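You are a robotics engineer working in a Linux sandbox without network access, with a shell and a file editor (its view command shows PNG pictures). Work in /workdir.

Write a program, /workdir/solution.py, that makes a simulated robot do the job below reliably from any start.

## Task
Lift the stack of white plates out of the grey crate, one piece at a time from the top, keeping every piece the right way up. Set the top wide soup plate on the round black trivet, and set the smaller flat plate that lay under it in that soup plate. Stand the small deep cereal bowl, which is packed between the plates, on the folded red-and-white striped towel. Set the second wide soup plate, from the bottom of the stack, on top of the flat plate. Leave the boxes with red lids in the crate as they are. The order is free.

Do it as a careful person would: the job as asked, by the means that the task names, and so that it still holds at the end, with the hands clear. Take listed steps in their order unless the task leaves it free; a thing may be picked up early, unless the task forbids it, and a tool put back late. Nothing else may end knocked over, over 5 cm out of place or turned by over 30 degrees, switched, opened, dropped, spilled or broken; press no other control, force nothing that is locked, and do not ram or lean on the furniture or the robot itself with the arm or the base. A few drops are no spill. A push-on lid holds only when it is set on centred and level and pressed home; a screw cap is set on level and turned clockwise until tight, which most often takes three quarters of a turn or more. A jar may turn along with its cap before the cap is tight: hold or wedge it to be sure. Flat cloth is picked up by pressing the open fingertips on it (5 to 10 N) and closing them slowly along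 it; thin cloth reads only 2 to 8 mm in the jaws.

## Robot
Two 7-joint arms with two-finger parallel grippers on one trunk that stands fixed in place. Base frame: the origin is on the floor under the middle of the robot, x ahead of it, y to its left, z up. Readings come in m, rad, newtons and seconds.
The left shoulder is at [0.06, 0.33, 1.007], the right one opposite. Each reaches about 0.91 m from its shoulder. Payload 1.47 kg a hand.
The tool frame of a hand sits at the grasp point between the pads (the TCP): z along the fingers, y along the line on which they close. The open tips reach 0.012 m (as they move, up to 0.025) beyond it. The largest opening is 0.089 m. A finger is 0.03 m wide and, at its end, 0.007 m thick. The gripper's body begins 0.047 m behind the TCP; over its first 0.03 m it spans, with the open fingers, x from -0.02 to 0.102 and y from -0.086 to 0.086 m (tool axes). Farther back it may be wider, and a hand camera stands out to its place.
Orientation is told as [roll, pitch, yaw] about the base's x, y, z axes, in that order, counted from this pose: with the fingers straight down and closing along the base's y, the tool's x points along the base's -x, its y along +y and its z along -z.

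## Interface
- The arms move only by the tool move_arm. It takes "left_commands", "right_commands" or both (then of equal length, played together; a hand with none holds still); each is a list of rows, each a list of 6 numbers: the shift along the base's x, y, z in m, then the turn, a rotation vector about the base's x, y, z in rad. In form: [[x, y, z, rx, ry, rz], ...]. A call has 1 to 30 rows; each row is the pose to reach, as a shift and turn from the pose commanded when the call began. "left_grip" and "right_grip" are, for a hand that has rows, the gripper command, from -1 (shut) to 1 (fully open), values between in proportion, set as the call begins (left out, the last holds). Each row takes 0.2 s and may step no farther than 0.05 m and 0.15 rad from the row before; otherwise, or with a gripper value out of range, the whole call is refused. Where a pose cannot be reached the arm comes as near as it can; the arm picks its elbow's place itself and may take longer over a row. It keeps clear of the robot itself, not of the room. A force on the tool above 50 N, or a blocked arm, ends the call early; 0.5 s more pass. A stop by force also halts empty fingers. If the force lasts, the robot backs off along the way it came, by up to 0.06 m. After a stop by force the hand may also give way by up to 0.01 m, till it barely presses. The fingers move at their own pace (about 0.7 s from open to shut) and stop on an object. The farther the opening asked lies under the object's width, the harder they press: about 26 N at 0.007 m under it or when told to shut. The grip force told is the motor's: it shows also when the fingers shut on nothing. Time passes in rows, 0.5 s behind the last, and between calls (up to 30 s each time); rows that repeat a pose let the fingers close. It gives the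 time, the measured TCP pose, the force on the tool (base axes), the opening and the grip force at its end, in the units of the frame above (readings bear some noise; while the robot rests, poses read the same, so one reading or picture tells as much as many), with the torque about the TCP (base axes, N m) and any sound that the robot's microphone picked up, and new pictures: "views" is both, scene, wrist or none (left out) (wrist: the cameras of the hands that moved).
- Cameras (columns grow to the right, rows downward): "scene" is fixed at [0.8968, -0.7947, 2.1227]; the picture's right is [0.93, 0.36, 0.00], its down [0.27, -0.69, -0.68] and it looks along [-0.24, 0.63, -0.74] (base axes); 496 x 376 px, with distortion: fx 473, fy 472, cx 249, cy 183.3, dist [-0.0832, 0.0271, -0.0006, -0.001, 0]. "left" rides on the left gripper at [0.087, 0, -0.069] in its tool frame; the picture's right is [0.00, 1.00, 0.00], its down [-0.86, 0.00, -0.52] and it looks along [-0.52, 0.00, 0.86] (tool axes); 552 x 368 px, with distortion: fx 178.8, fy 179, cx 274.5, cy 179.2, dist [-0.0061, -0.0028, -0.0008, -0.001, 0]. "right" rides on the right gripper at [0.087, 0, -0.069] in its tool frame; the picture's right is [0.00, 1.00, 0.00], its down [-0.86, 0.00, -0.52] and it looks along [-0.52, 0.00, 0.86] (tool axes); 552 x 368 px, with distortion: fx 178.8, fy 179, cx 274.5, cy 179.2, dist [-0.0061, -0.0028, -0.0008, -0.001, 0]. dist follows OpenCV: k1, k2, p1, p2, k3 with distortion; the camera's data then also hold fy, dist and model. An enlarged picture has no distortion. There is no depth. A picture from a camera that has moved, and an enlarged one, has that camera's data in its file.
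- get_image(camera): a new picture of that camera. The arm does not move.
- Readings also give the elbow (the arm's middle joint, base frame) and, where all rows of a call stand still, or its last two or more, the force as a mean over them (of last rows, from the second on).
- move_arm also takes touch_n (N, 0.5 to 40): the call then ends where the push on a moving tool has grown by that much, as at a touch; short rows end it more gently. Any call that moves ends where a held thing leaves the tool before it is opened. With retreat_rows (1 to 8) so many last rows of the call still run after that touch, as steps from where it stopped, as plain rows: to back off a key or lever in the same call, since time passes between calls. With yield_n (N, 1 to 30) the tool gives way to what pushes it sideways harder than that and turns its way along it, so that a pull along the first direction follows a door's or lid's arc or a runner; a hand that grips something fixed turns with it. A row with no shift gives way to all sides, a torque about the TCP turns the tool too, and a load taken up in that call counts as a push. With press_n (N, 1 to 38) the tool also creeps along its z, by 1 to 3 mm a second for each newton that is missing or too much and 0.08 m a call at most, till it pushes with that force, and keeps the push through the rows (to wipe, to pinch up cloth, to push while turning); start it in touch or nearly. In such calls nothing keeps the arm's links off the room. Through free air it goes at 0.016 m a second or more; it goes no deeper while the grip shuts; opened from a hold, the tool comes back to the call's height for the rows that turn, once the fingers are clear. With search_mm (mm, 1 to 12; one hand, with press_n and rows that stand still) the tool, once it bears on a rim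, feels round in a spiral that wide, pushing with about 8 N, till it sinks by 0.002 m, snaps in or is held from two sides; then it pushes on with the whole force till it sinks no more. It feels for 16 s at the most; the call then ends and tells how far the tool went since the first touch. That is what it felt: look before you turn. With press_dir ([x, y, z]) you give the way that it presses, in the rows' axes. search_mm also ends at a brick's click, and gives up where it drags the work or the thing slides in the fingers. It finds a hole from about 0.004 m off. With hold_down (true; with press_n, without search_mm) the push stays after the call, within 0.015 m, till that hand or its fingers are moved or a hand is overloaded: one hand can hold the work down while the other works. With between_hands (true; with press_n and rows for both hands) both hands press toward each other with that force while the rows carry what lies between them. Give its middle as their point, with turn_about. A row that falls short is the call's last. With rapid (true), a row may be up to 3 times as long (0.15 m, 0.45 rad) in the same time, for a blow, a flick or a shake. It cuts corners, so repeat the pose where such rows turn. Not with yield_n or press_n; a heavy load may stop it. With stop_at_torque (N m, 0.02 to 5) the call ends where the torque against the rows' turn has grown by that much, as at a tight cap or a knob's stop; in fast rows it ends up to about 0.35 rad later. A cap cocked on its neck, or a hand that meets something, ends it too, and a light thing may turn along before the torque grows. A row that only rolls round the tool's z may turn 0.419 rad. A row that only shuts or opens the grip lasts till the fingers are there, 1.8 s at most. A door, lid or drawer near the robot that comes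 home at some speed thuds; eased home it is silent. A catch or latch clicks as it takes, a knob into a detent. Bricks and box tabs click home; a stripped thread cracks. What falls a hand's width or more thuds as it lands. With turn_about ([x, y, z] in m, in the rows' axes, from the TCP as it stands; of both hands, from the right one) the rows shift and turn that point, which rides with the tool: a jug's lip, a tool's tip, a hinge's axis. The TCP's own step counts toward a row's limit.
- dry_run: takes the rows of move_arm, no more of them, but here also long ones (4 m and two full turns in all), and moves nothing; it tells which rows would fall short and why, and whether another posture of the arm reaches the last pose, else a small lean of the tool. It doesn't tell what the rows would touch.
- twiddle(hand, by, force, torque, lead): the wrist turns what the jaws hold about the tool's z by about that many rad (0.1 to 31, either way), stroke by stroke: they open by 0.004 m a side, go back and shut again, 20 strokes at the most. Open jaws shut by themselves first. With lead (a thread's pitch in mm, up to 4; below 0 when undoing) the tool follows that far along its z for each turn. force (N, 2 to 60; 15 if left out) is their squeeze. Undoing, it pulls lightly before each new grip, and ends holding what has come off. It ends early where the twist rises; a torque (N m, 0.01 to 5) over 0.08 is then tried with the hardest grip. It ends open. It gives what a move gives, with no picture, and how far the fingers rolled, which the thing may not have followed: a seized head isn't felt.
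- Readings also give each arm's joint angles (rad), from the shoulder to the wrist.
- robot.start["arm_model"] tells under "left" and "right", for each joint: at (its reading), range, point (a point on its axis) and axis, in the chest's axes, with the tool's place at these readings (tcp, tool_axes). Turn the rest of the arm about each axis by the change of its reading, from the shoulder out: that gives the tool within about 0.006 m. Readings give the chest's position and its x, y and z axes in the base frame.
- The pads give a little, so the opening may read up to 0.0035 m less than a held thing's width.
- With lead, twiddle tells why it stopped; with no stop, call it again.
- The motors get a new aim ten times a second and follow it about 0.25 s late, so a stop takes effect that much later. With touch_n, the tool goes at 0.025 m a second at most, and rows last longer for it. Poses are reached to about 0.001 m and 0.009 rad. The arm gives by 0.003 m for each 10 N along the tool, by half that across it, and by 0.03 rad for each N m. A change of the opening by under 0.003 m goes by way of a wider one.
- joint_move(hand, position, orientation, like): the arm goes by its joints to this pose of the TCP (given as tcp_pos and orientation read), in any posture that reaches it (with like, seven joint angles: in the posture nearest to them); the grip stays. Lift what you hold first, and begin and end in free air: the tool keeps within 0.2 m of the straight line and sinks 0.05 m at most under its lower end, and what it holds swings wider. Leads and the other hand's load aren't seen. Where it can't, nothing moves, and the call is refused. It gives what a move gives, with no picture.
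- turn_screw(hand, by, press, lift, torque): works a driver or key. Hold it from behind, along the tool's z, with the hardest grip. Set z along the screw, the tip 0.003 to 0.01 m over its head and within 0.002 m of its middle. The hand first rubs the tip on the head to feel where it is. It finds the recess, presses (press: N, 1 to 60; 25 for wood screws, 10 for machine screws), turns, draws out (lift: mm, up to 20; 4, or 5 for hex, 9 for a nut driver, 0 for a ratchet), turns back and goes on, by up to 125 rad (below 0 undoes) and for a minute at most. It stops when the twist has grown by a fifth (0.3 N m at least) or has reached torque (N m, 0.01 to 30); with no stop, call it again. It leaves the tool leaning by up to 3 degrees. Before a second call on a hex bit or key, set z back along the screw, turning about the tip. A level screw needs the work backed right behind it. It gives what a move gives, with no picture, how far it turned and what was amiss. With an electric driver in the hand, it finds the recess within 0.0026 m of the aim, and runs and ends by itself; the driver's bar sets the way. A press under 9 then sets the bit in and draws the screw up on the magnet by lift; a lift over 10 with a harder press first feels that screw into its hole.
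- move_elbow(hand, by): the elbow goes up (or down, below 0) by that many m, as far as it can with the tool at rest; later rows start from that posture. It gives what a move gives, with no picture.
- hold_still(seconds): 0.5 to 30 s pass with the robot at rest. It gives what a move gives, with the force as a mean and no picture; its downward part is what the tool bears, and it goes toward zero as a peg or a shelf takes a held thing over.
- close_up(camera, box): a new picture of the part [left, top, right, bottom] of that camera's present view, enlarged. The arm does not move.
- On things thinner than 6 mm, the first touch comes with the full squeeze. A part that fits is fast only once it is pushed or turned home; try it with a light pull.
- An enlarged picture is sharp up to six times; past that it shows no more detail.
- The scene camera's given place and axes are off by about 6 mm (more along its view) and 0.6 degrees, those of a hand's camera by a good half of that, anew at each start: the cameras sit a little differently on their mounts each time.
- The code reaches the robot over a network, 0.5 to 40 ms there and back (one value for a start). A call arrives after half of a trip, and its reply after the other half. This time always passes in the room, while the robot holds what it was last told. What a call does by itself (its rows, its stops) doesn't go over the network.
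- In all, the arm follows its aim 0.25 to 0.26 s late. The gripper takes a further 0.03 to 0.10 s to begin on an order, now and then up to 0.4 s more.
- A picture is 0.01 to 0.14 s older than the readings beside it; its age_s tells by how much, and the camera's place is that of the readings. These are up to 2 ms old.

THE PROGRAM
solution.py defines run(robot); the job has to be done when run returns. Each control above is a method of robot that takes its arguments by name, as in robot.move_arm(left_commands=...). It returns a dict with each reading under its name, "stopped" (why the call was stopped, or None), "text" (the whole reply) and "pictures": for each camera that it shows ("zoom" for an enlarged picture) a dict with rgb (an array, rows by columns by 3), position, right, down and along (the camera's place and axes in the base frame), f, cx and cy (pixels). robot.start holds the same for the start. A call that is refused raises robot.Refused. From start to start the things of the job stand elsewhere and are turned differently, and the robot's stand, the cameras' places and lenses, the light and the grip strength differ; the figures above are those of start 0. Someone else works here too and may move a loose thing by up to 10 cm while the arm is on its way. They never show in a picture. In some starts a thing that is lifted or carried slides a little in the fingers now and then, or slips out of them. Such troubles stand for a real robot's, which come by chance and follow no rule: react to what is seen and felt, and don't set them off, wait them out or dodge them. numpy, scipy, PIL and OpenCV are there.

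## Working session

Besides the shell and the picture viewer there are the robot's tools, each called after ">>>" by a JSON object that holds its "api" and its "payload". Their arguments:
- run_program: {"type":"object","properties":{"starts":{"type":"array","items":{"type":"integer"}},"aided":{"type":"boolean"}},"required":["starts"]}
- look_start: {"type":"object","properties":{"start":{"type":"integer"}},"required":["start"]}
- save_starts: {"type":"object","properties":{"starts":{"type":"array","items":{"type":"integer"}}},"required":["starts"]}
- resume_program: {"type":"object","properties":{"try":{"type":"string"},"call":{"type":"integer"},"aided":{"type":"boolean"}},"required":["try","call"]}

Start 0 reads:
clock: 0.0
left_tcp_pos: [0.3007, 0.1102, 1.3503]
left_orientation: [0.0, 0.0, 0.0]
left_wrist_force: [-0.1, 0.2, -0.1]
left_torque: [-0.03, -0.01, 0.04]
left_gripper_width: 0.0886
left_finger_force: 0.0
left_joint angles: [0.67, 0.052, 0.077, 0.716, -0.005, 2.374, -2.398]
left_elbow: [0.1117, 0.2854, 1.2979]
right_tcp_pos: [0.2879, -0.1401, 1.3503]
right_orientation: [0.002, 0.0, -0.002]
right_wrist_force: [0.1, -0.4, 0.0]
right_torque: [-0.01, 0.01, -0.02]
right_gripper_width: 0.0887
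right_finger_force: 0.0
right_joint angles: [0.602, -0.084, 0.077, 0.887, 0.01, 2.339, -2.454]
right_elbow: [0.0828, -0.3124, 1.3028]
chest position: [-0.0, -0.0001, 1.007]
chest axes: [[1.0, 0.0, 0.0], [0.0, 1.0, 0.0], [0.0, 0.0, 1.0]]
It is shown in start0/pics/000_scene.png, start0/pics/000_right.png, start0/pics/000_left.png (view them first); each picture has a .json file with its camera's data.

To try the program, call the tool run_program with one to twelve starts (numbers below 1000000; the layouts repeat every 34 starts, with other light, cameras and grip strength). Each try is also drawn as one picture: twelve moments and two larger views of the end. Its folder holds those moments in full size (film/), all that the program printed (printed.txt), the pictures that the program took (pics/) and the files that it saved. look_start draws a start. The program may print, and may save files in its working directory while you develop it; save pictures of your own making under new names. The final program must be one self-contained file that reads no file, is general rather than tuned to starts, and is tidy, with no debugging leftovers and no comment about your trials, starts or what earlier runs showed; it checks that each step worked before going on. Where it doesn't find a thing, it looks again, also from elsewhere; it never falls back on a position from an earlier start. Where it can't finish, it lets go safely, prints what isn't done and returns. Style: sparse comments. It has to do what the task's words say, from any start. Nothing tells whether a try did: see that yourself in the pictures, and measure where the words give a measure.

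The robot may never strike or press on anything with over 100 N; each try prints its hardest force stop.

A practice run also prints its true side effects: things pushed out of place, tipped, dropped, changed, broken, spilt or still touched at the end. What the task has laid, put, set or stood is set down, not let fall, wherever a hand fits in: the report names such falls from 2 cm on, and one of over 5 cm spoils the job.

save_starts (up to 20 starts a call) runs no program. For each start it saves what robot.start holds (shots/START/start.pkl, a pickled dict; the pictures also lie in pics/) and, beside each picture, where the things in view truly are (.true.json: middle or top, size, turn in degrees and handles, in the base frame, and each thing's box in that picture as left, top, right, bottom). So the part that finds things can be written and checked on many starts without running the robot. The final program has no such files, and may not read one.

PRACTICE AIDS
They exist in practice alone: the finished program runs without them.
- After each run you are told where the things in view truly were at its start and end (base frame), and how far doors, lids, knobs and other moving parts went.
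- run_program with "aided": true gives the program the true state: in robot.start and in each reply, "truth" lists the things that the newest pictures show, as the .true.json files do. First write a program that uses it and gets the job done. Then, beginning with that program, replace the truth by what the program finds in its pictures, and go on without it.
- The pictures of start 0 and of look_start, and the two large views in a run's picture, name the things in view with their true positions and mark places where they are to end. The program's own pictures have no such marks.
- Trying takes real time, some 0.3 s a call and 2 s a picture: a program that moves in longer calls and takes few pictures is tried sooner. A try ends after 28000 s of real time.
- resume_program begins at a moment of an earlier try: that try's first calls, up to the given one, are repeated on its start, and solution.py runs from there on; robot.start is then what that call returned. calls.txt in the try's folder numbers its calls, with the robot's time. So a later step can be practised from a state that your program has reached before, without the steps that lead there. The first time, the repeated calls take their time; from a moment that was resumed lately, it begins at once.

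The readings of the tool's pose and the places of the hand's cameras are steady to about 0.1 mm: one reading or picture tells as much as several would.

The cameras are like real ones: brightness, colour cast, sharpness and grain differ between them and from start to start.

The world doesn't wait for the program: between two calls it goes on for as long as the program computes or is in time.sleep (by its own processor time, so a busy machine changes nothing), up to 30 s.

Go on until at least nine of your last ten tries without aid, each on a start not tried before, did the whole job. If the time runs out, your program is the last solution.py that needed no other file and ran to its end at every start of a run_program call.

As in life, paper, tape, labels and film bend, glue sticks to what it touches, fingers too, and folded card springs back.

```bash
cd /workdir; ls -laR . | head -50; cat start0/pics/*.json; nproc; free -g; python3 -c "import numpy, scipy, cv2, PIL; print(numpy.__version__, scipy.__version__, cv2.__version__, PIL.__version__)"; python3 --version
```

```text
.:
total 16
drwxr-xr-x  4 agent agent 4096 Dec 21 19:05 .
drwxr-xr-x 22 root  root  4096 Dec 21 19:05 ..
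drwxr-xr-x  2 agent agent 4096 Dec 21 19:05 pics
drwxr-xr-x  3 agent agent 4096 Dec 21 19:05 start0

./pics:
total 8
drwxr-xr-x 2 agent agent 4096 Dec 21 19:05 .
drwxr-xr-x 4 agent agent 4096 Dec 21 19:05 ..

./start0:
total 12
drwxr-xr-x 3 agent agent 4096 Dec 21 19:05 .
drwxr-xr-x 4 agent agent 4096 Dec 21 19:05 ..
drwxr-xr-x 2 agent agent 4096 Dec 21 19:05 pics

./start0/pics:
total 796
drwxr-xr-x 2 agent agent   4096 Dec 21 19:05 .
drwxr-xr-x 3 agent agent   4096 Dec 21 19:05 ..
-rw-r--r-- 1 agent agent    274 Jan  1  1970 000_left.json
-rw-r--r-- 1 agent agent 259265 Jan  1  1970 000_left.png
-rw-r--r-- 1 agent agent    276 Jan  1  1970 000_right.json
-rw-r--r-- 1 agent agent 246921 Jan  1  1970 000_right.png
-rw-r--r-- 1 agent agent    275 Jan  1  1970 000_scene.json
-rw-r--r-- 1 agent agent 278793 Jan  1  1970 000_scene.png
{"position": [0.215, 0.1091, 1.4203], "right": [-0.0013, 1.0, 0.0001], "down": [0.8561, 0.0011, 0.5169], "along": [0.5169, 0.0008, -0.8561], "f": 178.8, "cx": 274.5, "cy": 179.2, "fy": 179.0, "dist": [-0.0061, -0.0028, -0.0008, -0.001, 0], "model": "radial", "age_s": 0.024}{"position": [0.2018, -0.1397, 1.4187], "right": [0.0002, 1.0, 0.0015], "down": [0.8561, -0.0009, 0.5168], "along": [0.5168, 0.0012, -0.8561], "f": 178.8, "cx": 274.5, "cy": 179.2, "fy": 179.0, "dist": [-0.0061, -0.0028, -0.0008, -0.001, 0], "model": "radial", "age_s": 0.014}{"position": [0.8968, -0.7947, 2.1227], "right": [0.9329, 0.3602, 0.0], "down": [0.2651, -0.6866, -0.677], "along": [-0.2438, 0.6316, -0.736], "f": 473.0, "cx": 249.0, "cy": 183.3, "fy": 472.0, "dist": [-0.0832, 0.0271, -0.0006, -0.001, 0], "model": "radial", "age_s": 0.031}2
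               total        used        free      shared  buff/cache   available
Mem:               3           0           3           0           0           3
Swap:              0           0           0
2.3.5 1.16.1 4.12.0 12.3.0
Python 3.13.15
```

View /workdir/start0/pics/000_scene.png

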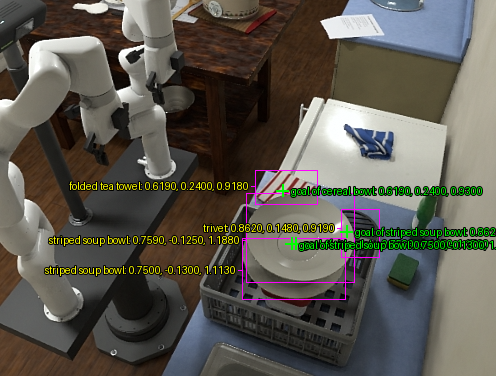

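View /workdir/start0/pics/000_right.png

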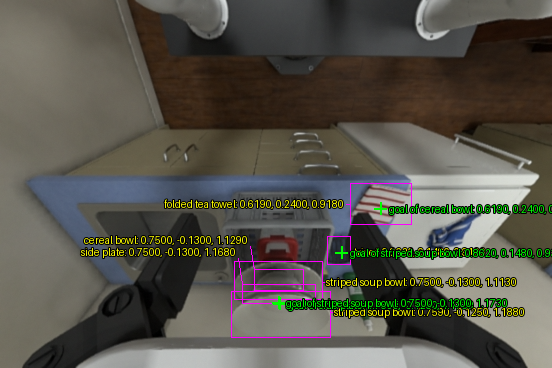

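View /workdir/start0/pics/000_left.png

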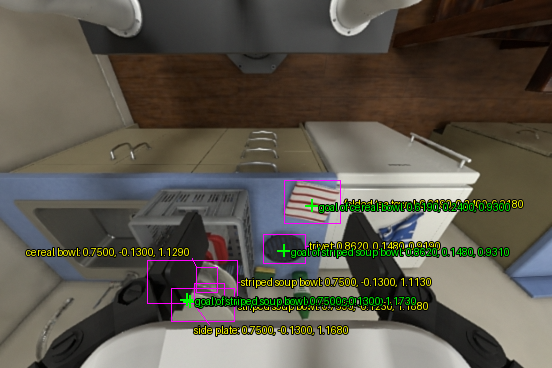

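>>> {"api": "save_starts", "payload": {"starts": [0,1,2,3,4,5,6,7,8,9,10,11,12,13,14,15,16,17,18,19]}}

```text
shots/0: start.pkl, pics/000_scene.true.json, pics/000_right.true.json, pics/000_left.true.json
shots/1: start.pkl, pics/000_scene.true.json, pics/000_right.true.json, pics/000_left.true.json
shots/2: start.pkl, pics/000_scene.true.json, pics/000_right.true.json, pics/000_left.true.json
shots/3: start.pkl, pics/000_scene.true.json, pics/000_right.true.json, pics/000_left.true.json
shots/4: start.pkl, pics/000_scene.true.json, pics/000_right.true.json, pics/000_left.true.json
shots/5: start.pkl, pics/000_scene.true.json, pics/000_right.true.json, pics/000_left.true.json
shots/6: start.pkl, pics/000_scene.true.json, pics/000_right.true.json, pics/000_left.true.json
shots/7: start.pkl, pics/000_scene.true.json, pics/000_right.true.json, pics/000_left.true.json
shots/8: start.pkl, pics/000_scene.true.json, pics/000_right.true.json, pics/000_left.true.json
shots/9: start.pkl, pics/000_scene.true.json, pics/000_right.true.json, pics/000_left.true.json
shots/10: start.pkl, pics/000_scene.true.json, pics/000_right.true.json, pics/000_left.true.json
shots/11: start.pkl, pics/000_scene.true.json, pics/000_right.true.json, pics/000_left.true.json
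shots/12: start.pkl, pics/000_scene.true.json, pics/000_right.true.json, pics/000_left.true.json
shots/13: start.pkl, pics/000_scene.true.json, pics/000_right.true.json, pics/000_left.true.json
shots/14: start.pkl, pics/000_scene.true.json, pics/000_right.true.json, pics/000_left.true.json
shots/15: start.pkl, pics/000_scene.true.json, pics/000_right.true.json, pics/000_left.true.json
shots/16: start.pkl, pics/000_scene.true.json, pics/000_right.true.json, pics/000_left.true.json
shots/17: start.pkl, pics/000_scene.true.json, pics/000_right.true.json, pics/000_left.true.json
shots/18: start.pkl, pics/000_scene.true.json, pics/000_right.true.json, pics/000_left.true.json
shots/19: start.pkl, pics/000_scene.true.json, pics/000_right.true.json, pics/000_left.true.json
```

```bash
cd /workdir; ls shots/0 shots/0/pics; cat shots/0/pics/000_scene.true.json; echo; cat shots/0/pics/000_right.true.json; echo; python3 -c "
import pickle
d=pickle.load(open('shots/0/start.pkl','rb'))
for k,v in d.items():
    if k=='pictures':
        for c,p in v.items():
            print(c,{a:(b.shape if hasattr(b,'shape') else b) for a,b in p.items()})
    else: print(k,':',v)
"
```

```text
shots/0:
pics
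start.pkl

shots/0/pics:
000_left.json
000_left.png
000_left.true.json
000_right.json
000_right.png
000_right.true.json
000_scene.json
000_scene.png
000_scene.true.json
{"time_s": 0.0, "things": [{"name": "striped soup bowl", "centre": [0.759, -0.125, 1.188], "size": [0.256, 0.256, 0.048], "yaw": 0.0, "tilt": 0, "foot_top_z": [1.164, 1.212], "box": [246, 193, 354, 282]}, {"name": "trivet", "centre": [0.862, 0.148, 0.919], "size": [0.18, 0.18, 0.018], "yaw": 14.0, "tilt": 0, "foot_top_z": [0.91, 0.928], "box": [341, 209, 379, 257]}, {"name": "side plate", "centre": [0.75, -0.13, 1.168], "size": [0.2, 0.197, 0.02], "yaw": 0.0, "tilt": 0, "foot_top_z": [1.158, 1.178]}, {"name": "cereal bowl", "centre": [0.75, -0.13, 1.129], "size": [0.15, 0.148, 0.068], "yaw": 0.0, "tilt": 0, "foot_top_z": [1.095, 1.163]}, {"name": "folded tea towel", "centre": [0.619, 0.24, 0.918], "size": [0.158, 0.164, 0.017], "yaw": -15.0, "tilt": 0, "foot_top_z": [0.91, 0.927], "box": [255, 170, 317, 204]}, {"name": "striped soup bowl", "centre": [0.75, -0.13, 1.113], "size": [0.256, 0.256, 0.048], "yaw": 0.0, "tilt": 0, "foot_top_z": [1.089, 1.138], "box": [242, 238, 345, 299]}]}
{"time_s": 0.0, "things": [{"name": "striped soup bowl", "centre": [0.759, -0.125, 1.188], "size": [0.256, 0.256, 0.048], "yaw": 0.0, "tilt": 0, "foot_top_z": [1.164, 1.212], "box": [231, 291, 330, 337]}, {"name": "trivet", "centre": [0.862, 0.148, 0.919], "size": [0.18, 0.18, 0.018], "yaw": 14.0, "tilt": 0, "foot_top_z": [0.91, 0.928], "box": [327, 236, 350, 264]}, {"name": "side plate", "centre": [0.75, -0.13, 1.168], "size": [0.2, 0.197, 0.02], "yaw": 0.0, "tilt": 0, "foot_top_z": [1.158, 1.178], "box": [242, 284, 315, 303]}, {"name": "cereal bowl", "centre": [0.75, -0.13, 1.129], "size": [0.15, 0.148, 0.068], "yaw": 0.0,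 "tilt": 0, "foot_top_z": [1.095, 1.163], "box": [254, 269, 303, 290]}, {"name": "folded tea towel", "centre": [0.619, 0.24, 0.918], "size": [0.158, 0.164, 0.017], "yaw": -15.0, "tilt": 0, "foot_top_z": [0.91, 0.927], "box": [350, 183, 411, 224]}, {"name": "striped soup bowl", "centre": [0.75, -0.13, 1.113], "size": [0.256, 0.256, 0.048], "yaw": 0.0, "tilt": 0, "foot_top_z": [1.089, 1.138], "box": [234, 261, 322, 299]}]}
stopped : None
text : clock: 0.0
left_tcp_pos: [0.3007, 0.1102, 1.3503]
left_orientation: [0.0, 0.0, 0.0]
left_wrist_force: [-0.1, 0.2, -0.1]
left_torque: [-0.03, -0.01, 0.04]
left_gripper_width: 0.0886
left_finger_force: 0.0
left_joint angles: [0.67, 0.052, 0.077, 0.716, -0.005, 2.374, -2.398]
left_elbow: [0.1117, 0.2854, 1.2979]
right_tcp_pos: [0.2879, -0.1401, 1.3503]
right_orientation: [0.002, 0.0, -0.002]
right_wrist_force: [0.1, -0.4, 0.0]
right_torque: [-0.01, 0.01, -0.02]
right_gripper_width: 0.0887
right_finger_force: 0.0
right_joint angles: [0.602, -0.084, 0.077, 0.887, 0.01, 2.339, -2.454]
right_elbow: [0.0828, -0.3124, 1.3028]
chest position: [-0.0, -0.0001, 1.007]
chest axes: [[1.0, 0.0, 0.0], [0.0, 1.0, 0.0], [0.0, 0.0, 1.0]]
clock : 0.0
left_tcp_pos : [0.3007, 0.1102, 1.3503]
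left_orientation : [0.0, 0.0, 0.0]
left_wrist_force : [-0.1, 0.2, -0.1]
left_torque : [-0.03, -0.01, 0.04]
left_gripper_width : 0.0886
left_finger_force : 0.0
left_joint angles : [0.67, 0.052, 0.077, 0.716, -0.005, 2.374, -2.398]
left_elbow : [0.1117, 0.2854, 1.2979]
right_tcp_pos : [0.2879, -0.1401, 1.3503]
right_orientation : [0.002, 0.0, -0.002]
right_wrist_force : [0.1, -0.4, 0.0]
right_torque : [-0.01, 0.01, -0.02]
right_gripper_width : 0.0887
right_finger_force : 0.0
right_joint angles : [0.602, -0.084, 0.077, 0.887, 0.01, 2.339, -2.454]
right_elbow : [0.0828, -0.3124, 1.3028]
chest position : [-0.0, -0.0001, 1.007]
chest axes : [[1.0, 0.0, 0.0], [0.0, 1.0, 0.0], [0.0, 0.0, 1.0]]
scene {'position': (3,), 'right': (3,), 'down': (3,), 'along': (3,), 'f': 473.0, 'cx': 249.0, 'cy': 183.3, 'fy': 472.0, 'dist': (5,), 'model': 'radial', 'age_s': 0.031, 'rgb': (376, 496, 3)}
right {'position': (3,), 'right': (3,), 'down': (3,), 'along': (3,), 'f': 178.8, 'cx': 274.5, 'cy': 179.2, 'fy': 179.0, 'dist': (5,), 'model': 'radial', 'age_s': 0.014, 'rgb': (368, 552, 3)}
left {'position': (3,), 'right': (3,), 'down': (3,), 'along': (3,), 'f': 178.8, 'cx': 274.5, 'cy': 179.2, 'fy': 179.0, 'dist': (5,), 'model': 'radial', 'age_s': 0.024, 'rgb': (368, 552, 3)}
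arm_model : {'left': {'at': [0.67073, 0.05271, 0.07732, 0.71506, -0.00559, 2.37382, -2.39773], 'range': [[-3.05433, 3.05433], [-2.02458, 2.05949], [-3.05433, 3.05433], [-0.05236, 3.15905], [-3.05433, 3.05433], [-1.65806, 3.10669], [-3.05433, 3.05433]], 'point': [[0.06, 0.33, 0.0], [0.06, 0.33, 0.0], [0.0721, 0.3204, 0.2926], [0.1105, 0.2847, 0.2898], [0.2449, 0.1618, 0.5901], [0.2449, 0.1618, 0.5901], [0.3008, 0.1103, 0.4931]], 'axis': [[0.0, 0.0, -1.0], [0.6215, 0.7834, 0.0], [-0.0413, 0.0327, -0.9986], [0.68, 0.7332, -0.0041], [-0.5112, 0.4701, -0.7195], [0.6771, 0.7359, -0.0002], [0.0001, 0.0002, 1.0]], 'slides': [False, False, False, False, False, False, False], 'tcp': [0.3008, 0.1103, 0.3433], 'tool_axes': [[-1.0, -0.0001, 0.0001], [-0.0001, 1.0, -0.0002], [-0.0001, -0.0002, -1.0]]}, 'right': {'at': [0.60214, -0.08343, 0.07697, 0.88593, 0.01047, 2.33804, -2.45428], 'range': [[-3.05433, 3.05433], [-2.02458, 2.05949], [-3.05433, 3.05433], [-0.05236, 3.15905], [-3.05433, 3.05433], [-1.65806, 3.10669], [-3.05433, 3.05433]], 'point': [[0.06, -0.33, 0.0], [0.06, -0.33, 0.0], [0.0399, -0.3438, 0.292], [0.0806, -0.311, 0.2963], [0.2292, -0.1886, 0.59], [0.2292, -0.1886, 0.59], [0.288, -0.1403, 0.4931]], 'axis': [[0.0, 0.0, 1.0], [-0.5665, 0.8241, 0.0], [-0.0687, -0.0472, 0.9965], [-0.6279, 0.7782, -0.0064], [0.557, 0.4551, 0.6947], [-0.6336, 0.7736, 0.0011], [-0.0001, 0.0014, -1.0]], 'slides': [False, False, False, False, False, False, False], 'tcp': [0.288, -0.1401, 0.3433], 'tool_axes': [[-1.0, 0.0011, 0.0001], [0.0011, 1.0, 0.0014], [-0.0001, 0.0014, -1.0]]}}
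```

>>> {"api": "save_starts", "payload": {"starts": [20,21,22,23,24,25,26,27,28,29,30,31,32,33]}}

```text
shots/20: start.pkl, pics/000_scene.true.json, pics/000_right.true.json, pics/000_left.true.json
shots/21: start.pkl, pics/000_scene.true.json, pics/000_right.true.json, pics/000_left.true.json
shots/22: start.pkl, pics/000_scene.true.json, pics/000_right.true.json, pics/000_left.true.json
shots/23: start.pkl, pics/000_scene.true.json, pics/000_right.true.json, pics/000_left.true.json
shots/24: start.pkl, pics/000_scene.true.json, pics/000_right.true.json, pics/000_left.true.json
shots/25: start.pkl, pics/000_scene.true.json, pics/000_right.true.json, pics/000_left.true.json
shots/26: start.pkl, pics/000_scene.true.json, pics/000_right.true.json, pics/000_left.true.json
shots/27: start.pkl, pics/000_scene.true.json, pics/000_right.true.json, pics/000_left.true.json
shots/28: start.pkl, pics/000_scene.true.json, pics/000_right.true.json, pics/000_left.true.json
shots/29: start.pkl, pics/000_scene.true.json, pics/000_right.true.json, pics/000_left.true.json
shots/30: start.pkl, pics/000_scene.true.json, pics/000_right.true.json, pics/000_left.true.json
shots/31: start.pkl, pics/000_scene.true.json, pics/000_right.true.json, pics/000_left.true.json
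shots/32: start.pkl, pics/000_scene.true.json, pics/000_right.true.json, pics/000_left.true.json
shots/33: start.pkl, pics/000_scene.true.json, pics/000_right.true.json, pics/000_left.true.json
```

```bash
cd /workdir; cat > summ.py <<'E'
import json,glob,pickle,sys
for s in range(34):
    th={}
    for c in ['scene','right','left']:
        for t in json.load(open(f'shots/{s}/pics/000_{c}.true.json'))['things']:
            key=(t['name'],tuple(t['centre']))
            th.setdefault(key,dict(t,cams=''))
            if 'box' in t: th[key]['cams']+=c[0]
    d=pickle.load(open(f'shots/{s}/start.pkl','rb'))
    print('---',s,d['left_tcp_pos'],d['right_tcp_pos'],d['chest position'],'cam',d['pictures']['scene']['position'],d['pictures']['scene']['f'],d['pictures']['left']['f'],d['pictures']['left']['rgb'].shape,d['pictures']['scene']['rgb'].shape)
    for k,t in sorted(th.items(),key=lambda kv:-kv[1]['centre'][2]):
        print('   ',t['name'].ljust(20),t['centre'],t['size'],t['yaw'],t['tilt'],t['foot_top_z'],t['cams'])
E
python3 summ.py
```

```text
--- 0 [0.3007, 0.1102, 1.3503] [0.2879, -0.1401, 1.3503] [-0.0, -0.0001, 1.007] cam [ 0.8968 -0.7947  2.1227] 473.0 178.8 (368, 552, 3) (376, 496, 3)
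    striped soup bowl    [0.759, -0.125, 1.188] [0.256, 0.256, 0.048] 0.0 0 [1.164, 1.212] srl
    side plate           [0.75, -0.13, 1.168] [0.2, 0.197, 0.02] 0.0 0 [1.158, 1.178] rl
    cereal bowl          [0.75, -0.13, 1.129] [0.15, 0.148, 0.068] 0.0 0 [1.095, 1.163] rl
    striped soup bowl    [0.75, -0.13, 1.113] [0.256, 0.256, 0.048] 0.0 0 [1.089, 1.138] srl
    trivet               [0.862, 0.148, 0.919] [0.18, 0.18, 0.018] 14.0 0 [0.91, 0.928] srl
    folded tea towel     [0.619, 0.24, 0.918] [0.158, 0.164, 0.017] -15.0 0 [0.91, 0.927] srl
--- 1 [0.2848, 0.1469, 1.3504] [0.2803, -0.5242, 1.3497] [0.0002, 0.0001, 1.007] cam [0.6163 1.0535 2.0062] 473.0 178.8 (368, 552, 3) (376, 496, 3)
    striped soup bowl    [0.709, -0.075, 1.188] [0.256, 0.256, 0.048] 0.0 0 [1.164, 1.212] srl
    side plate           [0.7, -0.08, 1.168] [0.2, 0.197, 0.02] 0.0 0 [1.158, 1.178] srl
    cereal bowl          [0.7, -0.08, 1.129] [0.15, 0.148, 0.068] 0.0 0 [1.095, 1.163] srl
    striped soup bowl    [0.7, -0.08, 1.113] [0.256, 0.256, 0.048] 0.0 0 [1.089, 1.138] srl
    trivet               [0.836, 0.253, 0.919] [0.18, 0.18, 0.018] -86.0 0 [0.91, 0.928] srl
    folded tea towel     [0.555, 0.272, 0.918] [0.158, 0.164, 0.017] -76.0 0 [0.91, 0.927] srl
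--- 2 [0.3271, 0.3302, 1.2293] [0.2802, -0.155, 1.3505] [-0.0, -0.0, 1.007] cam [ 1.0556 -0.6767  2.2458] 473.0 178.8 (368, 552, 3) (376, 496, 3)
    striped soup bowl    [0.809, -0.175, 1.188] [0.256, 0.256, 0.048] 0.0 0 [1.164, 1.212] srl
    side plate           [0.8, -0.18, 1.168] [0.2, 0.197, 0.02] 0.0 0 [1.158, 1.178] rl
    cereal bowl          [0.8, -0.18, 1.129] [0.15, 0.148, 0.068] 0.0 0 [1.095, 1.163] rl
    striped soup bowl    [0.8, -0.18, 1.113] [0.256, 0.256, 0.048] 0.0 0 [1.089, 1.138] srl
    trivet               [0.89, 0.152, 0.919] [0.18, 0.18, 0.018] 40.0 0 [0.91, 0.928] srl
    folded tea towel     [0.665, 0.15, 0.918] [0.158, 0.164, 0.017] 0.0 0 [0.91, 0.927] srl
--- 3 [0.306, 0.0951, 1.3501] [0.2895, -0.1366, 1.3502] [0.0, -0.0, 1.0069] cam [ 0.2225 -0.6337  2.254 ] 473.0 178.8 (368, 552, 3) (376, 496, 3)
    striped soup bowl    [0.759, -0.125, 1.188] [0.256, 0.256, 0.048] 0.0 0 [1.164, 1.212] srl
    side plate           [0.75, -0.13, 1.168] [0.2, 0.197, 0.02] 0.0 0 [1.158, 1.178] rl
    cereal bowl          [0.75, -0.13, 1.129] [0.15, 0.148, 0.068] 0.0 0 [1.095, 1.163] rl
    striped soup bowl    [0.75, -0.13, 1.113] [0.256, 0.256, 0.048] 0.0 0 [1.089, 1.138] srl
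    trivet               [0.885, 0.237, 0.919] [0.18, 0.18, 0.018] -175.0 0 [0.91, 0.928] srl
    folded tea towel     [0.638, 0.204, 0.918] [0.158, 0.164, 0.017] 121.0 0 [0.91, 0.927] srl
--- 4 [0.3043, 0.1006, 1.3503] [0.2822, -0.1523, 1.35] [0.0, 0.0001, 1.0071] cam [0.7813 0.8096 1.7213] 347.7 178.8 (368, 552, 3) (376, 496, 3)
    striped soup bowl    [0.759, -0.125, 1.188] [0.256, 0.256, 0.048] 0.0 0 [1.164, 1.212] srl
    side plate           [0.75, -0.13, 1.168] [0.2, 0.197, 0.02] 0.0 0 [1.158, 1.178] srl
    cereal bowl          [0.75, -0.13, 1.129] [0.15, 0.148, 0.068] 0.0 0 [1.095, 1.163] srl
    striped soup bowl    [0.75, -0.13, 1.113] [0.256, 0.256, 0.048] 0.0 0 [1.089, 1.138] srl
    trivet               [0.869, 0.176, 0.919] [0.18, 0.18, 0.018] 15.0 0 [0.91, 0.928] srl
    folded tea towel     [0.624, 0.231, 0.918] [0.158, 0.164, 0.017] 73.0 0 [0.91, 0.927] srl
--- 5 [0.3052, 0.0978, 1.35] [0.2815, -0.1522, 1.3504] [-0.0, -0.0, 1.0069] cam [ 0.6765 -0.5638  1.9232] 473.0 178.8 (368, 552, 3) (376, 496, 3)
    striped soup bowl    [0.759, -0.125, 1.188] [0.256, 0.256, 0.048] 0.0 0 [1.164, 1.212] srl
    side plate           [0.75, -0.13, 1.168] [0.2, 0.197, 0.02] 0.0 0 [1.158, 1.178] rl
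    cereal bowl          [0.75, -0.13, 1.129] [0.15, 0.148, 0.068] 0.0 0 [1.095, 1.163] rl
    striped soup bowl    [0.75, -0.13, 1.113] [0.256, 0.256, 0.048] 0.0 0 [1.089, 1.138] srl
    trivet               [0.838, 0.225, 0.919] [0.18, 0.18, 0.018] 5.0 0 [0.91, 0.928] srl
    folded tea towel     [0.597, 0.236, 0.918] [0.158, 0.164, 0.017] -66.0 0 [0.91, 0.927] srl
--- 6 [0.2927, 0.1302, 1.3505] [0.2874, -0.1417, 1.3504] [0.0001, -0.0, 1.007] cam [-0.012   0.8039  2.0057] 473.0 178.8 (368, 552, 3) (376, 496, 3)
    striped soup bowl    [0.809, -0.125, 1.188] [0.256, 0.256, 0.048] 0.0 0 [1.164, 1.212] srl
    side plate           [0.8, -0.13, 1.168] [0.2, 0.197, 0.02] 0.0 0 [1.158, 1.178] srl
    cereal bowl          [0.8, -0.13, 1.129] [0.15, 0.148, 0.068] 0.0 0 [1.095, 1.163] srl
    striped soup bowl    [0.8, -0.13, 1.113] [0.256, 0.256, 0.048] 0.0 0 [1.089, 1.138] srl
    trivet               [0.893, 0.163, 0.919] [0.18, 0.18, 0.018] 165.0 0 [0.91, 0.928] srl
    folded tea towel     [0.655, 0.178, 0.918] [0.158, 0.164, 0.017] 110.0 0 [0.91, 0.927] srl
--- 7 [0.2909, 0.1344, 1.3505] [0.2643, -0.5411, 1.3499] [0.0, 0.0001, 1.0071] cam [0.2022 1.4372 2.0607] 473.0 178.8 (368, 552, 3) (376, 496, 3)
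    striped soup bowl    [0.809, -0.125, 1.188] [0.256, 0.256, 0.048] 0.0 0 [1.164, 1.212] srl
    side plate           [0.8, -0.13, 1.168] [0.2, 0.197, 0.02] 0.0 0 [1.158, 1.178] srl
    cereal bowl          [0.8, -0.13, 1.129] [0.15, 0.148, 0.068] 0.0 0 [1.095, 1.163] sl
    striped soup bowl    [0.8, -0.13, 1.113] [0.256, 0.256, 0.048] 0.0 0 [1.089, 1.138] srl
    trivet               [0.893, 0.206, 0.919] [0.18, 0.18, 0.018] -156.0 0 [0.91, 0.928] srl
    folded tea towel     [0.646, 0.146, 0.918] [0.158, 0.164, 0.017] 115.0 0 [0.91, 0.927] srl
--- 8 [0.3051, 0.098, 1.35] [0.2786, -0.1578, 1.3504] [0.0, 0.0001, 1.0071] cam [0.6319 0.6984 1.8067] 362.5 178.8 (368, 552, 3) (376, 496, 3)
    striped soup bowl    [0.709, -0.125, 1.188] [0.256, 0.256, 0.048] 0.0 0 [1.164, 1.212] srl
    side plate           [0.7, -0.13, 1.168] [0.2, 0.197, 0.02] 0.0 0 [1.158, 1.178] srl
    cereal bowl          [0.7, -0.13, 1.129] [0.15, 0.148, 0.068] 0.0 0 [1.095, 1.163] srl
    striped soup bowl    [0.7, -0.13, 1.113] [0.256, 0.256, 0.048] 0.0 0 [1.089, 1.138] srl
    trivet               [0.799, 0.158, 0.919] [0.18, 0.18, 0.018] -171.0 0 [0.91, 0.928] srl
    folded tea towel     [0.554, 0.141, 0.918] [0.158, 0.164, 0.017] 155.0 0 [0.91, 0.927] srl
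--- 9 [0.2886, 0.1391, 1.3507] [0.2819, -0.1529, 1.3503] [0.0001, 0.0001, 1.0071] cam [ 0.2824 -0.4365  1.9764] 473.0 178.8 (368, 552, 3) (376, 496, 3)
    striped soup bowl    [0.759, -0.125, 1.188] [0.256, 0.256, 0.048] 0.0 0 [1.164, 1.212] srl
    side plate           [0.75, -0.13, 1.168] [0.2, 0.197, 0.02] 0.0 0 [1.158, 1.178] rl
    cereal bowl          [0.75, -0.13, 1.129] [0.15, 0.148, 0.068] 0.0 0 [1.095, 1.163] rl
    striped soup bowl    [0.75, -0.13, 1.113] [0.256, 0.256, 0.048] 0.0 0 [1.089, 1.138] srl
    trivet               [0.915, 0.233, 0.919] [0.18, 0.18, 0.018] -170.0 0 [0.91, 0.928] sl
    folded tea towel     [0.616, 0.177, 0.918] [0.158, 0.164, 0.017] 62.0 0 [0.91, 0.927] srl
--- 10 [0.4338, 0.3301, 1.2294] [0.2765, -0.1618, 1.3502] [0.0001, -0.0002, 1.0072] cam [ 0.6954 -0.7652  2.2163] 473.0 178.8 (368, 552, 3) (376, 496, 3)
    striped soup bowl    [0.709, -0.175, 1.188] [0.256, 0.256, 0.048] 0.0 0 [1.164, 1.212] srl
    side plate           [0.7, -0.18, 1.168] [0.2, 0.197, 0.02] 0.0 0 [1.158, 1.178] rl
    cereal bowl          [0.7, -0.18, 1.129] [0.15, 0.148, 0.068] 0.0 0 [1.095, 1.163] rl
    striped soup bowl    [0.7, -0.18, 1.113] [0.256, 0.256, 0.048] 0.0 0 [1.089, 1.138] srl
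    trivet               [0.825, 0.174, 0.919] [0.18, 0.18, 0.018] -5.0 0 [0.91, 0.928] srl
    folded tea towel     [0.55, 0.12, 0.918] [0.158, 0.164, 0.017] -49.0 0 [0.91, 0.927] srl
--- 11 [0.327, 0.3301, 1.2292] [0.2702, -0.1721, 1.3505] [0.0001, 0.0001, 1.007] cam [ 0.5584 -0.6631  1.8863] 473.0 178.8 (368, 552, 3) (376, 496, 3)
    striped soup bowl    [0.759, -0.175, 1.188] [0.256, 0.256, 0.048] 0.0 0 [1.164, 1.212] srl
    side plate           [0.75, -0.18, 1.168] [0.2, 0.197, 0.02] 0.0 0 [1.158, 1.178] rl
    cereal bowl          [0.75, -0.18, 1.129] [0.15, 0.148, 0.068] 0.0 0 [1.095, 1.163] rl
    striped soup bowl    [0.75, -0.18, 1.113] [0.256, 0.256, 0.048] 0.0 0 [1.089, 1.138] srl
    trivet               [0.851, 0.179, 0.919] [0.18, 0.18, 0.018] 114.0 0 [0.91, 0.928] srl
    folded tea towel     [0.597, 0.12, 0.918] [0.158, 0.164, 0.017] 25.0 0 [0.91, 0.927] srl
--- 12 [0.2892, 0.1375, 1.3505] [0.2917, -0.1314, 1.3502] [-0.0001, -0.0002, 1.007] cam [0.5115 1.1797 1.9695] 473.0 178.8 (368, 552, 3) (376, 496, 3)
    striped soup bowl    [0.809, -0.075, 1.188] [0.256, 0.256, 0.048] 0.0 0 [1.164, 1.212] srl
    side plate           [0.8, -0.08, 1.168] [0.2, 0.197, 0.02] 0.0 0 [1.158, 1.178] srl
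    cereal bowl          [0.8, -0.08, 1.129] [0.15, 0.148, 0.068] 0.0 0 [1.095, 1.163] srl
    striped soup bowl    [0.8, -0.08, 1.113] [0.256, 0.256, 0.048] 0.0 0 [1.089, 1.138] srl
    trivet               [0.931, 0.287, 0.919] [0.18, 0.18, 0.018] -103.0 0 [0.91, 0.928] sl
    folded tea towel     [0.68, 0.261, 0.918] [0.158, 0.164, 0.017] -2.0 0 [0.91, 0.927] srl
--- 13 [0.295, 0.1248, 1.3504] [0.2954, -0.124, 1.3498] [-0.0001, 0.0001, 1.007] cam [ 0.6217 -0.495   1.9342] 473.0 178.8 (368, 552, 3) (376, 496, 3)
    striped soup bowl    [0.709, -0.075, 1.188] [0.256, 0.256, 0.048] 0.0 0 [1.164, 1.212] srl
    side plate           [0.7, -0.08, 1.168] [0.2, 0.197, 0.02] 0.0 0 [1.158, 1.178] rl
    cereal bowl          [0.7, -0.08, 1.129] [0.15, 0.148, 0.068] 0.0 0 [1.095, 1.163] rl
    striped soup bowl    [0.7, -0.08, 1.113] [0.256, 0.256, 0.048] 0.0 0 [1.089, 1.138] srl
    trivet               [0.823, 0.282, 0.919] [0.18, 0.18, 0.018] -88.0 0 [0.91, 0.928] srl
    folded tea towel     [0.582, 0.299, 0.918] [0.158, 0.164, 0.017] -176.0 0 [0.91, 0.927] srl
--- 14 [0.2834, 0.1491, 1.3504] [0.3004, -0.1115, 1.3503] [-0.0, 0.0, 1.007] cam [1.0594 0.7147 1.7928] 324.8 178.8 (368, 552, 3) (376, 496, 3)
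    striped soup bowl    [0.809, -0.075, 1.188] [0.256, 0.256, 0.048] 0.0 0 [1.164, 1.212] srl
    side plate           [0.8, -0.08, 1.168] [0.2, 0.197, 0.02] 0.0 0 [1.158, 1.178] rl
    cereal bowl          [0.8, -0.08, 1.129] [0.15, 0.148, 0.068] 0.0 0 [1.095, 1.163] srl
    striped soup bowl    [0.8, -0.08, 1.113] [0.256, 0.256, 0.048] 0.0 0 [1.089, 1.138] srl
    trivet               [0.898, 0.23, 0.919] [0.18, 0.18, 0.018] 164.0 0 [0.91, 0.928] srl
    folded tea towel     [0.65, 0.268, 0.918] [0.158, 0.164, 0.017] -62.0 0 [0.91, 0.927] srl
--- 15 [0.2896, 0.1367, 1.3505] [0.279, -0.5256, 1.35] [-0.0, -0.0002, 1.0071] cam [0.8602 0.8016 1.6838] 312.8 178.8 (368, 552, 3) (376, 496, 3)
    striped soup bowl    [0.759, -0.075, 1.188] [0.256, 0.256, 0.048] 0.0 0 [1.164, 1.212] srl
    side plate           [0.75, -0.08, 1.168] [0.2, 0.197, 0.02] 0.0 0 [1.158, 1.178] srl
    cereal bowl          [0.75, -0.08, 1.129] [0.15, 0.148, 0.068] 0.0 0 [1.095, 1.163] srl
    striped soup bowl    [0.75, -0.08, 1.113] [0.256, 0.256, 0.048] 0.0 0 [1.089, 1.138] srl
    trivet               [0.824, 0.249, 0.919] [0.18, 0.18, 0.018] -96.0 0 [0.91, 0.928] srl
    folded tea towel     [0.596, 0.254, 0.918] [0.158, 0.164, 0.017] -110.0 0 [0.91, 0.927] srl
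--- 16 [0.327, 0.3299, 1.2294] [0.2732, -0.1674, 1.3503] [-0.0001, -0.0001, 1.007] cam [0.4598 0.7896 1.7521] 389.3 178.8 (368, 552, 3) (376, 496, 3)
    striped soup bowl    [0.759, -0.175, 1.188] [0.256, 0.256, 0.048] 0.0 0 [1.164, 1.212] srl
    side plate           [0.75, -0.18, 1.168] [0.2, 0.197, 0.02] 0.0 0 [1.158, 1.178] srl
    cereal bowl          [0.75, -0.18, 1.129] [0.15, 0.148, 0.068] 0.0 0 [1.095, 1.163] srl
    striped soup bowl    [0.75, -0.18, 1.113] [0.256, 0.256, 0.048] 0.0 0 [1.089, 1.138] srl
    trivet               [0.858, 0.19, 0.919] [0.18, 0.18, 0.018] 18.0 0 [0.91, 0.928] srl
    folded tea towel     [0.632, 0.184, 0.918] [0.158, 0.164, 0.017] 2.0 0 [0.91, 0.927] srl
--- 17 [0.2968, 0.1209, 1.3503] [0.2979, -0.1172, 1.3501] [0.0, 0.0, 1.007] cam [0.4344 0.8043 1.7172] 386.6 178.8 (368, 552, 3) (376, 496, 3)
    striped soup bowl    [0.759, -0.075, 1.188] [0.256, 0.256, 0.048] 0.0 0 [1.164, 1.212] srl
    side plate           [0.75, -0.08, 1.168] [0.2, 0.197, 0.02] 0.0 0 [1.158, 1.178] srl
    cereal bowl          [0.75, -0.08, 1.129] [0.15, 0.148, 0.068] 0.0 0 [1.095, 1.163] srl
    striped soup bowl    [0.75, -0.08, 1.113] [0.256, 0.256, 0.048] 0.0 0 [1.089, 1.138] srl
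    trivet               [0.86, 0.202, 0.919] [0.18, 0.18, 0.018] 83.0 0 [0.91, 0.928] srl
    folded tea towel     [0.615, 0.22, 0.918] [0.158, 0.164, 0.017] -173.0 0 [0.91, 0.927] srl
--- 18 [0.2926, 0.1304, 1.3505] [0.2646, -0.5406, 1.3502] [-0.0001, 0.0, 1.007] cam [0.7137 0.6804 2.3216] 392.1 178.8 (368, 552, 3) (376, 496, 3)
    striped soup bowl    [0.759, -0.125, 1.188] [0.256, 0.256, 0.048] 0.0 0 [1.164, 1.212] srl
    side plate           [0.75, -0.13, 1.168] [0.2, 0.197, 0.02] 0.0 0 [1.158, 1.178] rl
    cereal bowl          [0.75, -0.13, 1.129] [0.15, 0.148, 0.068] 0.0 0 [1.095, 1.163] rl
    striped soup bowl    [0.75, -0.13, 1.113] [0.256, 0.256, 0.048] 0.0 0 [1.089, 1.138] srl
    trivet               [0.863, 0.149, 0.919] [0.18, 0.18, 0.018] -73.0 0 [0.91, 0.928] srl
    folded tea towel     [0.614, 0.231, 0.918] [0.158, 0.164, 0.017] 15.0 0 [0.91, 0.927] srl
--- 19 [0.2859, 0.1443, 1.3503] [0.2756, -0.5295, 1.3502] [-0.0, 0.0001, 1.0069] cam [0.7588 0.5214 2.0347] 279.6 178.8 (368, 552, 3) (376, 496, 3)
    striped soup bowl    [0.759, -0.075, 1.188] [0.256, 0.256, 0.048] 0.0 0 [1.164, 1.212] srl
    side plate           [0.75, -0.08, 1.168] [0.2, 0.197, 0.02] 0.0 0 [1.158, 1.178] rl
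    cereal bowl          [0.75, -0.08, 1.129] [0.15, 0.148, 0.068] 0.0 0 [1.095, 1.163] rl
    striped soup bowl    [0.75, -0.08, 1.113] [0.256, 0.256, 0.048] 0.0 0 [1.089, 1.138] srl
    trivet               [0.831, 0.223, 0.919] [0.18, 0.18, 0.018] -160.0 0 [0.91, 0.928] srl
    folded tea towel     [0.606, 0.185, 0.918] [0.158, 0.164, 0.017] 93.0 0 [0.91, 0.927] srl
--- 20 [0.3268, 0.3299, 1.2293] [0.2743, -0.1656, 1.3499] [-0.0001, -0.0, 1.007] cam [ 0.9256 -0.7992  2.1395] 473.0 178.8 (368, 552, 3) (376, 496, 3)
    striped soup bowl    [0.759, -0.175, 1.188] [0.256, 0.256, 0.048] 0.0 0 [1.164, 1.212] srl
    side plate           [0.75, -0.18, 1.168] [0.2, 0.197, 0.02] 0.0 0 [1.158, 1.178] rl
    cereal bowl          [0.75, -0.18, 1.129] [0.15, 0.148, 0.068] 0.0 0 [1.095, 1.163] rl
    striped soup bowl    [0.75, -0.18, 1.113] [0.256, 0.256, 0.048] 0.0 0 [1.089, 1.138] srl
    trivet               [0.874, 0.133, 0.919] [0.18, 0.18, 0.018] -87.0 0 [0.91, 0.928] srl
    folded tea towel     [0.6, 0.121, 0.918] [0.158, 0.164, 0.017] -67.0 0 [0.91, 0.927] srl
--- 21 [0.2859, 0.1446, 1.3504] [0.2685, -0.5368, 1.3503] [-0.0, -0.0001, 1.007] cam [-0.0673  0.8426  1.9768] 473.0 178.8 (368, 552, 3) (376, 496, 3)
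    striped soup bowl    [0.809, -0.125, 1.188] [0.256, 0.256, 0.048] 0.0 0 [1.164, 1.212] srl
    side plate           [0.8, -0.13, 1.168] [0.2, 0.197, 0.02] 0.0 0 [1.158, 1.178] srl
    cereal bowl          [0.8, -0.13, 1.129] [0.15, 0.148, 0.068] 0.0 0 [1.095, 1.163] sl
    striped soup bowl    [0.8, -0.13, 1.113] [0.256, 0.256, 0.048] 0.0 0 [1.089, 1.138] srl
    trivet               [0.893, 0.218, 0.919] [0.18, 0.18, 0.018] -9.0 0 [0.91, 0.928] srl
    folded tea towel     [0.66, 0.246, 0.918] [0.158, 0.164, 0.017] 100.0 0 [0.91, 0.927] srl
--- 22 [0.2941, 0.1273, 1.3503] [0.2676, -0.5378, 1.3502] [0.0001, -0.0001, 1.0072] cam [0.8224 0.7073 2.2932] 372.6 178.8 (368, 552, 3) (376, 496, 3)
    striped soup bowl    [0.759, -0.125, 1.188] [0.256, 0.256, 0.048] 0.0 0 [1.164, 1.212] srl
    side plate           [0.75, -0.13, 1.168] [0.2, 0.197, 0.02] 0.0 0 [1.158, 1.178] rl
    cereal bowl          [0.75, -0.13, 1.129] [0.15, 0.148, 0.068] 0.0 0 [1.095, 1.163] rl
    striped soup bowl    [0.75, -0.13, 1.113] [0.256, 0.256, 0.048] 0.0 0 [1.089, 1.138] srl
    trivet               [0.809, 0.228, 0.919] [0.18, 0.18, 0.018] 91.0 0 [0.91, 0.928] srl
    folded tea towel     [0.597, 0.224, 0.918] [0.158, 0.164, 0.017] -101.0 0 [0.91, 0.927] srl
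--- 23 [0.2874, 0.1421, 1.3503] [0.2868, -0.1417, 1.3503] [0.0002, 0.0, 1.007] cam [0.413  0.7513 1.805 ] 365.3 178.8 (368, 552, 3) (376, 496, 3)
    striped soup bowl    [0.709, -0.075, 1.188] [0.256, 0.256, 0.048] 0.0 0 [1.164, 1.212] srl
    side plate           [0.7, -0.08, 1.168] [0.2, 0.197, 0.02] 0.0 0 [1.158, 1.178] srl
    cereal bowl          [0.7, -0.08, 1.129] [0.15, 0.148, 0.068] 0.0 0 [1.095, 1.163] srl
    striped soup bowl    [0.7, -0.08, 1.113] [0.256, 0.256, 0.048] 0.0 0 [1.089, 1.138] srl
    trivet               [0.833, 0.227, 0.919] [0.18, 0.18, 0.018] 87.0 0 [0.91, 0.928] srl
    folded tea towel     [0.608, 0.283, 0.918] [0.158, 0.164, 0.017] -31.0 0 [0.91, 0.927] srl
--- 24 [0.2988, 0.1157, 1.3504] [0.2662, -0.5392, 1.35] [0.0, -0.0001, 1.007] cam [0.5487 0.8378 1.7044] 368.1 178.8 (368, 552, 3) (376, 496, 3)
    striped soup bowl    [0.759, -0.125, 1.188] [0.256, 0.256, 0.048] 0.0 0 [1.164, 1.212] srl
    side plate           [0.75, -0.13, 1.168] [0.2, 0.197, 0.02] 0.0 0 [1.158, 1.178] srl
    cereal bowl          [0.75, -0.13, 1.129] [0.15, 0.148, 0.068] 0.0 0 [1.095, 1.163] srl
    striped soup bowl    [0.75, -0.13, 1.113] [0.256, 0.256, 0.048] 0.0 0 [1.089, 1.138] srl
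    trivet               [0.849, 0.216, 0.919] [0.18, 0.18, 0.018] -127.0 0 [0.91, 0.928] srl
    folded tea towel     [0.615, 0.2, 0.918] [0.158, 0.164, 0.017] 0.0 0 [0.91, 0.927] srl
--- 25 [0.3007, 0.1103, 1.3505] [0.2631, -0.5426, 1.3502] [0.0002, 0.0001, 1.0071] cam [0.7673 0.6319 1.9083] 297.1 178.8 (368, 552, 3) (376, 496, 3)
    striped soup bowl    [0.759, -0.125, 1.188] [0.256, 0.256, 0.048] 0.0 0 [1.164, 1.212] srl
    side plate           [0.75, -0.13, 1.168] [0.2, 0.197, 0.02] 0.0 0 [1.158, 1.178] rl
    cereal bowl          [0.75, -0.13, 1.129] [0.15, 0.148, 0.068] 0.0 0 [1.095, 1.163] l
    striped soup bowl    [0.75, -0.13, 1.113] [0.256, 0.256, 0.048] 0.0 0 [1.089, 1.138] srl
    trivet               [0.88, 0.182, 0.919] [0.18, 0.18, 0.018] -81.0 0 [0.91, 0.928] srl
    folded tea towel     [0.62, 0.151, 0.918] [0.158, 0.164, 0.017] 157.0 0 [0.91, 0.927] srl
--- 26 [0.3003, 0.1119, 1.3505] [0.2658, -0.5393, 1.3502] [0.0, 0.0, 1.0069] cam [0.304  0.9919 2.0289] 473.0 178.8 (368, 552, 3) (376, 496, 3)
    striped soup bowl    [0.709, -0.125, 1.188] [0.256, 0.256, 0.048] 0.0 0 [1.164, 1.212] srl
    side plate           [0.7, -0.13, 1.168] [0.2, 0.197, 0.02] 0.0 0 [1.158, 1.178] srl
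    cereal bowl          [0.7, -0.13, 1.129] [0.15, 0.148, 0.068] 0.0 0 [1.095, 1.163] srl
    striped soup bowl    [0.7, -0.13, 1.113] [0.256, 0.256, 0.048] 0.0 0 [1.089, 1.138] srl
    trivet               [0.815, 0.246, 0.919] [0.18, 0.18, 0.018] -175.0 0 [0.91, 0.928] srl
    folded tea towel     [0.553, 0.181, 0.918] [0.158, 0.164, 0.017] 96.0 0 [0.91, 0.927] srl
--- 27 [0.2906, 0.1348, 1.3503] [0.2902, -0.135, 1.3504] [0.0001, -0.0001, 1.0069] cam [0.2446 0.729  1.7616] 426.2 178.8 (368, 552, 3) (376, 496, 3)
    striped soup bowl    [0.809, -0.075, 1.188] [0.256, 0.256, 0.048] 0.0 0 [1.164, 1.212] srl
    side plate           [0.8, -0.08, 1.168] [0.2, 0.197, 0.02] 0.0 0 [1.158, 1.178] srl
    cereal bowl          [0.8, -0.08, 1.129] [0.15, 0.148, 0.068] 0.0 0 [1.095, 1.163] srl
    striped soup bowl    [0.8, -0.08, 1.113] [0.256, 0.256, 0.048] 0.0 0 [1.089, 1.138] srl
    trivet               [0.901, 0.234, 0.919] [0.18, 0.18, 0.018] -96.0 0 [0.91, 0.928] srl
    folded tea towel     [0.667, 0.177, 0.918] [0.158, 0.164, 0.017] -96.0 0 [0.91, 0.927] srl
--- 28 [0.2864, 0.1436, 1.3504] [0.2812, -0.5234, 1.3501] [-0.0001, 0.0001, 1.007] cam [-0.0282  0.9419  1.9361] 473.0 178.8 (368, 552, 3) (376, 496, 3)
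    striped soup bowl    [0.759, -0.075, 1.188] [0.256, 0.256, 0.048] 0.0 0 [1.164, 1.212] srl
    side plate           [0.75, -0.08, 1.168] [0.2, 0.197, 0.02] 0.0 0 [1.158, 1.178] srl
    cereal bowl          [0.75, -0.08, 1.129] [0.15, 0.148, 0.068] 0.0 0 [1.095, 1.163] srl
    striped soup bowl    [0.75, -0.08, 1.113] [0.256, 0.256, 0.048] 0.0 0 [1.089, 1.138] srl
    trivet               [0.857, 0.246, 0.919] [0.18, 0.18, 0.018] -52.0 0 [0.91, 0.928] srl
    folded tea towel     [0.61, 0.31, 0.918] [0.158, 0.164, 0.017] 85.0 0 [0.91, 0.927] srl
--- 29 [0.2974, 0.1191, 1.3504] [0.3024, -0.1055, 1.35] [0.0, -0.0, 1.0071] cam [0.1465 0.7458 1.651 ] 365.6 178.8 (368, 552, 3) (376, 496, 3)
    striped soup bowl    [0.709, -0.075, 1.188] [0.256, 0.256, 0.048] 0.0 0 [1.164, 1.212] srl
    side plate           [0.7, -0.08, 1.168] [0.2, 0.197, 0.02] 0.0 0 [1.158, 1.178] srl
    cereal bowl          [0.7, -0.08, 1.129] [0.15, 0.148, 0.068] 0.0 0 [1.095, 1.163] srl
    striped soup bowl    [0.7, -0.08, 1.113] [0.256, 0.256, 0.048] 0.0 0 [1.089, 1.138] srl
    trivet               [0.801, 0.221, 0.919] [0.18, 0.18, 0.018] 62.0 0 [0.91, 0.928] srl
    folded tea towel     [0.554, 0.285, 0.918] [0.158, 0.164, 0.017] -93.0 0 [0.91, 0.927] srl
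--- 30 [0.3065, 0.0936, 1.3501] [0.2652, -0.1798, 1.3504] [-0.0, -0.0, 1.0071] cam [0.647  0.7157 1.7746] 358.8 178.8 (368, 552, 3) (376, 496, 3)
    striped soup bowl    [0.759, -0.175, 1.188] [0.256, 0.256, 0.048] 0.0 0 [1.164, 1.212] srl
    side plate           [0.75, -0.18, 1.168] [0.2, 0.197, 0.02] 0.0 0 [1.158, 1.178] srl
    cereal bowl          [0.75, -0.18, 1.129] [0.15, 0.148, 0.068] 0.0 0 [1.095, 1.163] srl
    striped soup bowl    [0.75, -0.18, 1.113] [0.256, 0.256, 0.048] 0.0 0 [1.089, 1.138] srl
    trivet               [0.874, 0.092, 0.919] [0.18, 0.18, 0.018] 10.0 0 [0.91, 0.928] srl
    folded tea towel     [0.625, 0.17, 0.918] [0.158, 0.164, 0.017] 174.0 0 [0.91, 0.927] srl
--- 31 [0.3031, 0.1035, 1.3504] [0.2608, -0.186, 1.3502] [0.0002, -0.0, 1.007] cam [ 0.7811 -0.5977  1.9331] 473.0 178.8 (368, 552, 3) (376, 496, 3)
    striped soup bowl    [0.709, -0.175, 1.188] [0.256, 0.256, 0.048] 0.0 0 [1.164, 1.212] srl
    side plate           [0.7, -0.18, 1.168] [0.2, 0.197, 0.02] 0.0 0 [1.158, 1.178] rl
    cereal bowl          [0.7, -0.18, 1.129] [0.15, 0.148, 0.068] 0.0 0 [1.095, 1.163] r
    striped soup bowl    [0.7, -0.18, 1.113] [0.256, 0.256, 0.048] 0.0 0 [1.089, 1.138] srl
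    trivet               [0.814, 0.188, 0.919] [0.18, 0.18, 0.018] -75.0 0 [0.91, 0.928] srl
    folded tea towel     [0.563, 0.1, 0.918] [0.158, 0.164, 0.017] -79.0 0 [0.91, 0.927] srl
--- 32 [0.3002, 0.1119, 1.3503] [0.2738, -0.1653, 1.3501] [-0.0002, 0.0001, 1.0072] cam [ 0.753  -0.6671  1.9297] 467.2 178.8 (368, 552, 3) (376, 496, 3)
    striped soup bowl    [0.809, -0.175, 1.188] [0.256, 0.256, 0.048] 0.0 0 [1.164, 1.212] srl
    side plate           [0.8, -0.18, 1.168] [0.2, 0.197, 0.02] 0.0 0 [1.158, 1.178] rl
    cereal bowl          [0.8, -0.18, 1.129] [0.15, 0.148, 0.068] 0.0 0 [1.095, 1.163] rl
    striped soup bowl    [0.8, -0.18, 1.113] [0.256, 0.256, 0.048] 0.0 0 [1.089, 1.138] srl
    trivet               [0.903, 0.153, 0.919] [0.18, 0.18, 0.018] 66.0 0 [0.91, 0.928] srl
    folded tea towel     [0.665, 0.15, 0.918] [0.158, 0.164, 0.017] 0.0 0 [0.91, 0.927] srl
--- 33 [0.3085, 0.0864, 1.3493] [0.2765, -0.1616, 1.3502] [-0.0001, -0.0001, 1.007] cam [0.0785 0.8997 1.9884] 473.0 178.8 (368, 552, 3) (376, 496, 3)
    striped soup bowl    [0.759, -0.175, 1.188] [0.256, 0.256, 0.048] 0.0 0 [1.164, 1.212] srl
    side plate           [0.75, -0.18, 1.168] [0.2, 0.197, 0.02] 0.0 0 [1.158, 1.178] srl
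    cereal bowl          [0.75, -0.18, 1.129] [0.15, 0.148, 0.068] 0.0 0 [1.095, 1.163] srl
    striped soup bowl    [0.75, -0.18, 1.113] [0.256, 0.256, 0.048] 0.0 0 [1.089, 1.138] srl
    trivet               [0.849, 0.203, 0.919] [0.18, 0.18, 0.018] 178.0 0 [0.91, 0.928] srl
    folded tea towel     [0.614, 0.114, 0.918] [0.158, 0.164, 0.017] -64.0 0 [0.91, 0.927] srl
```

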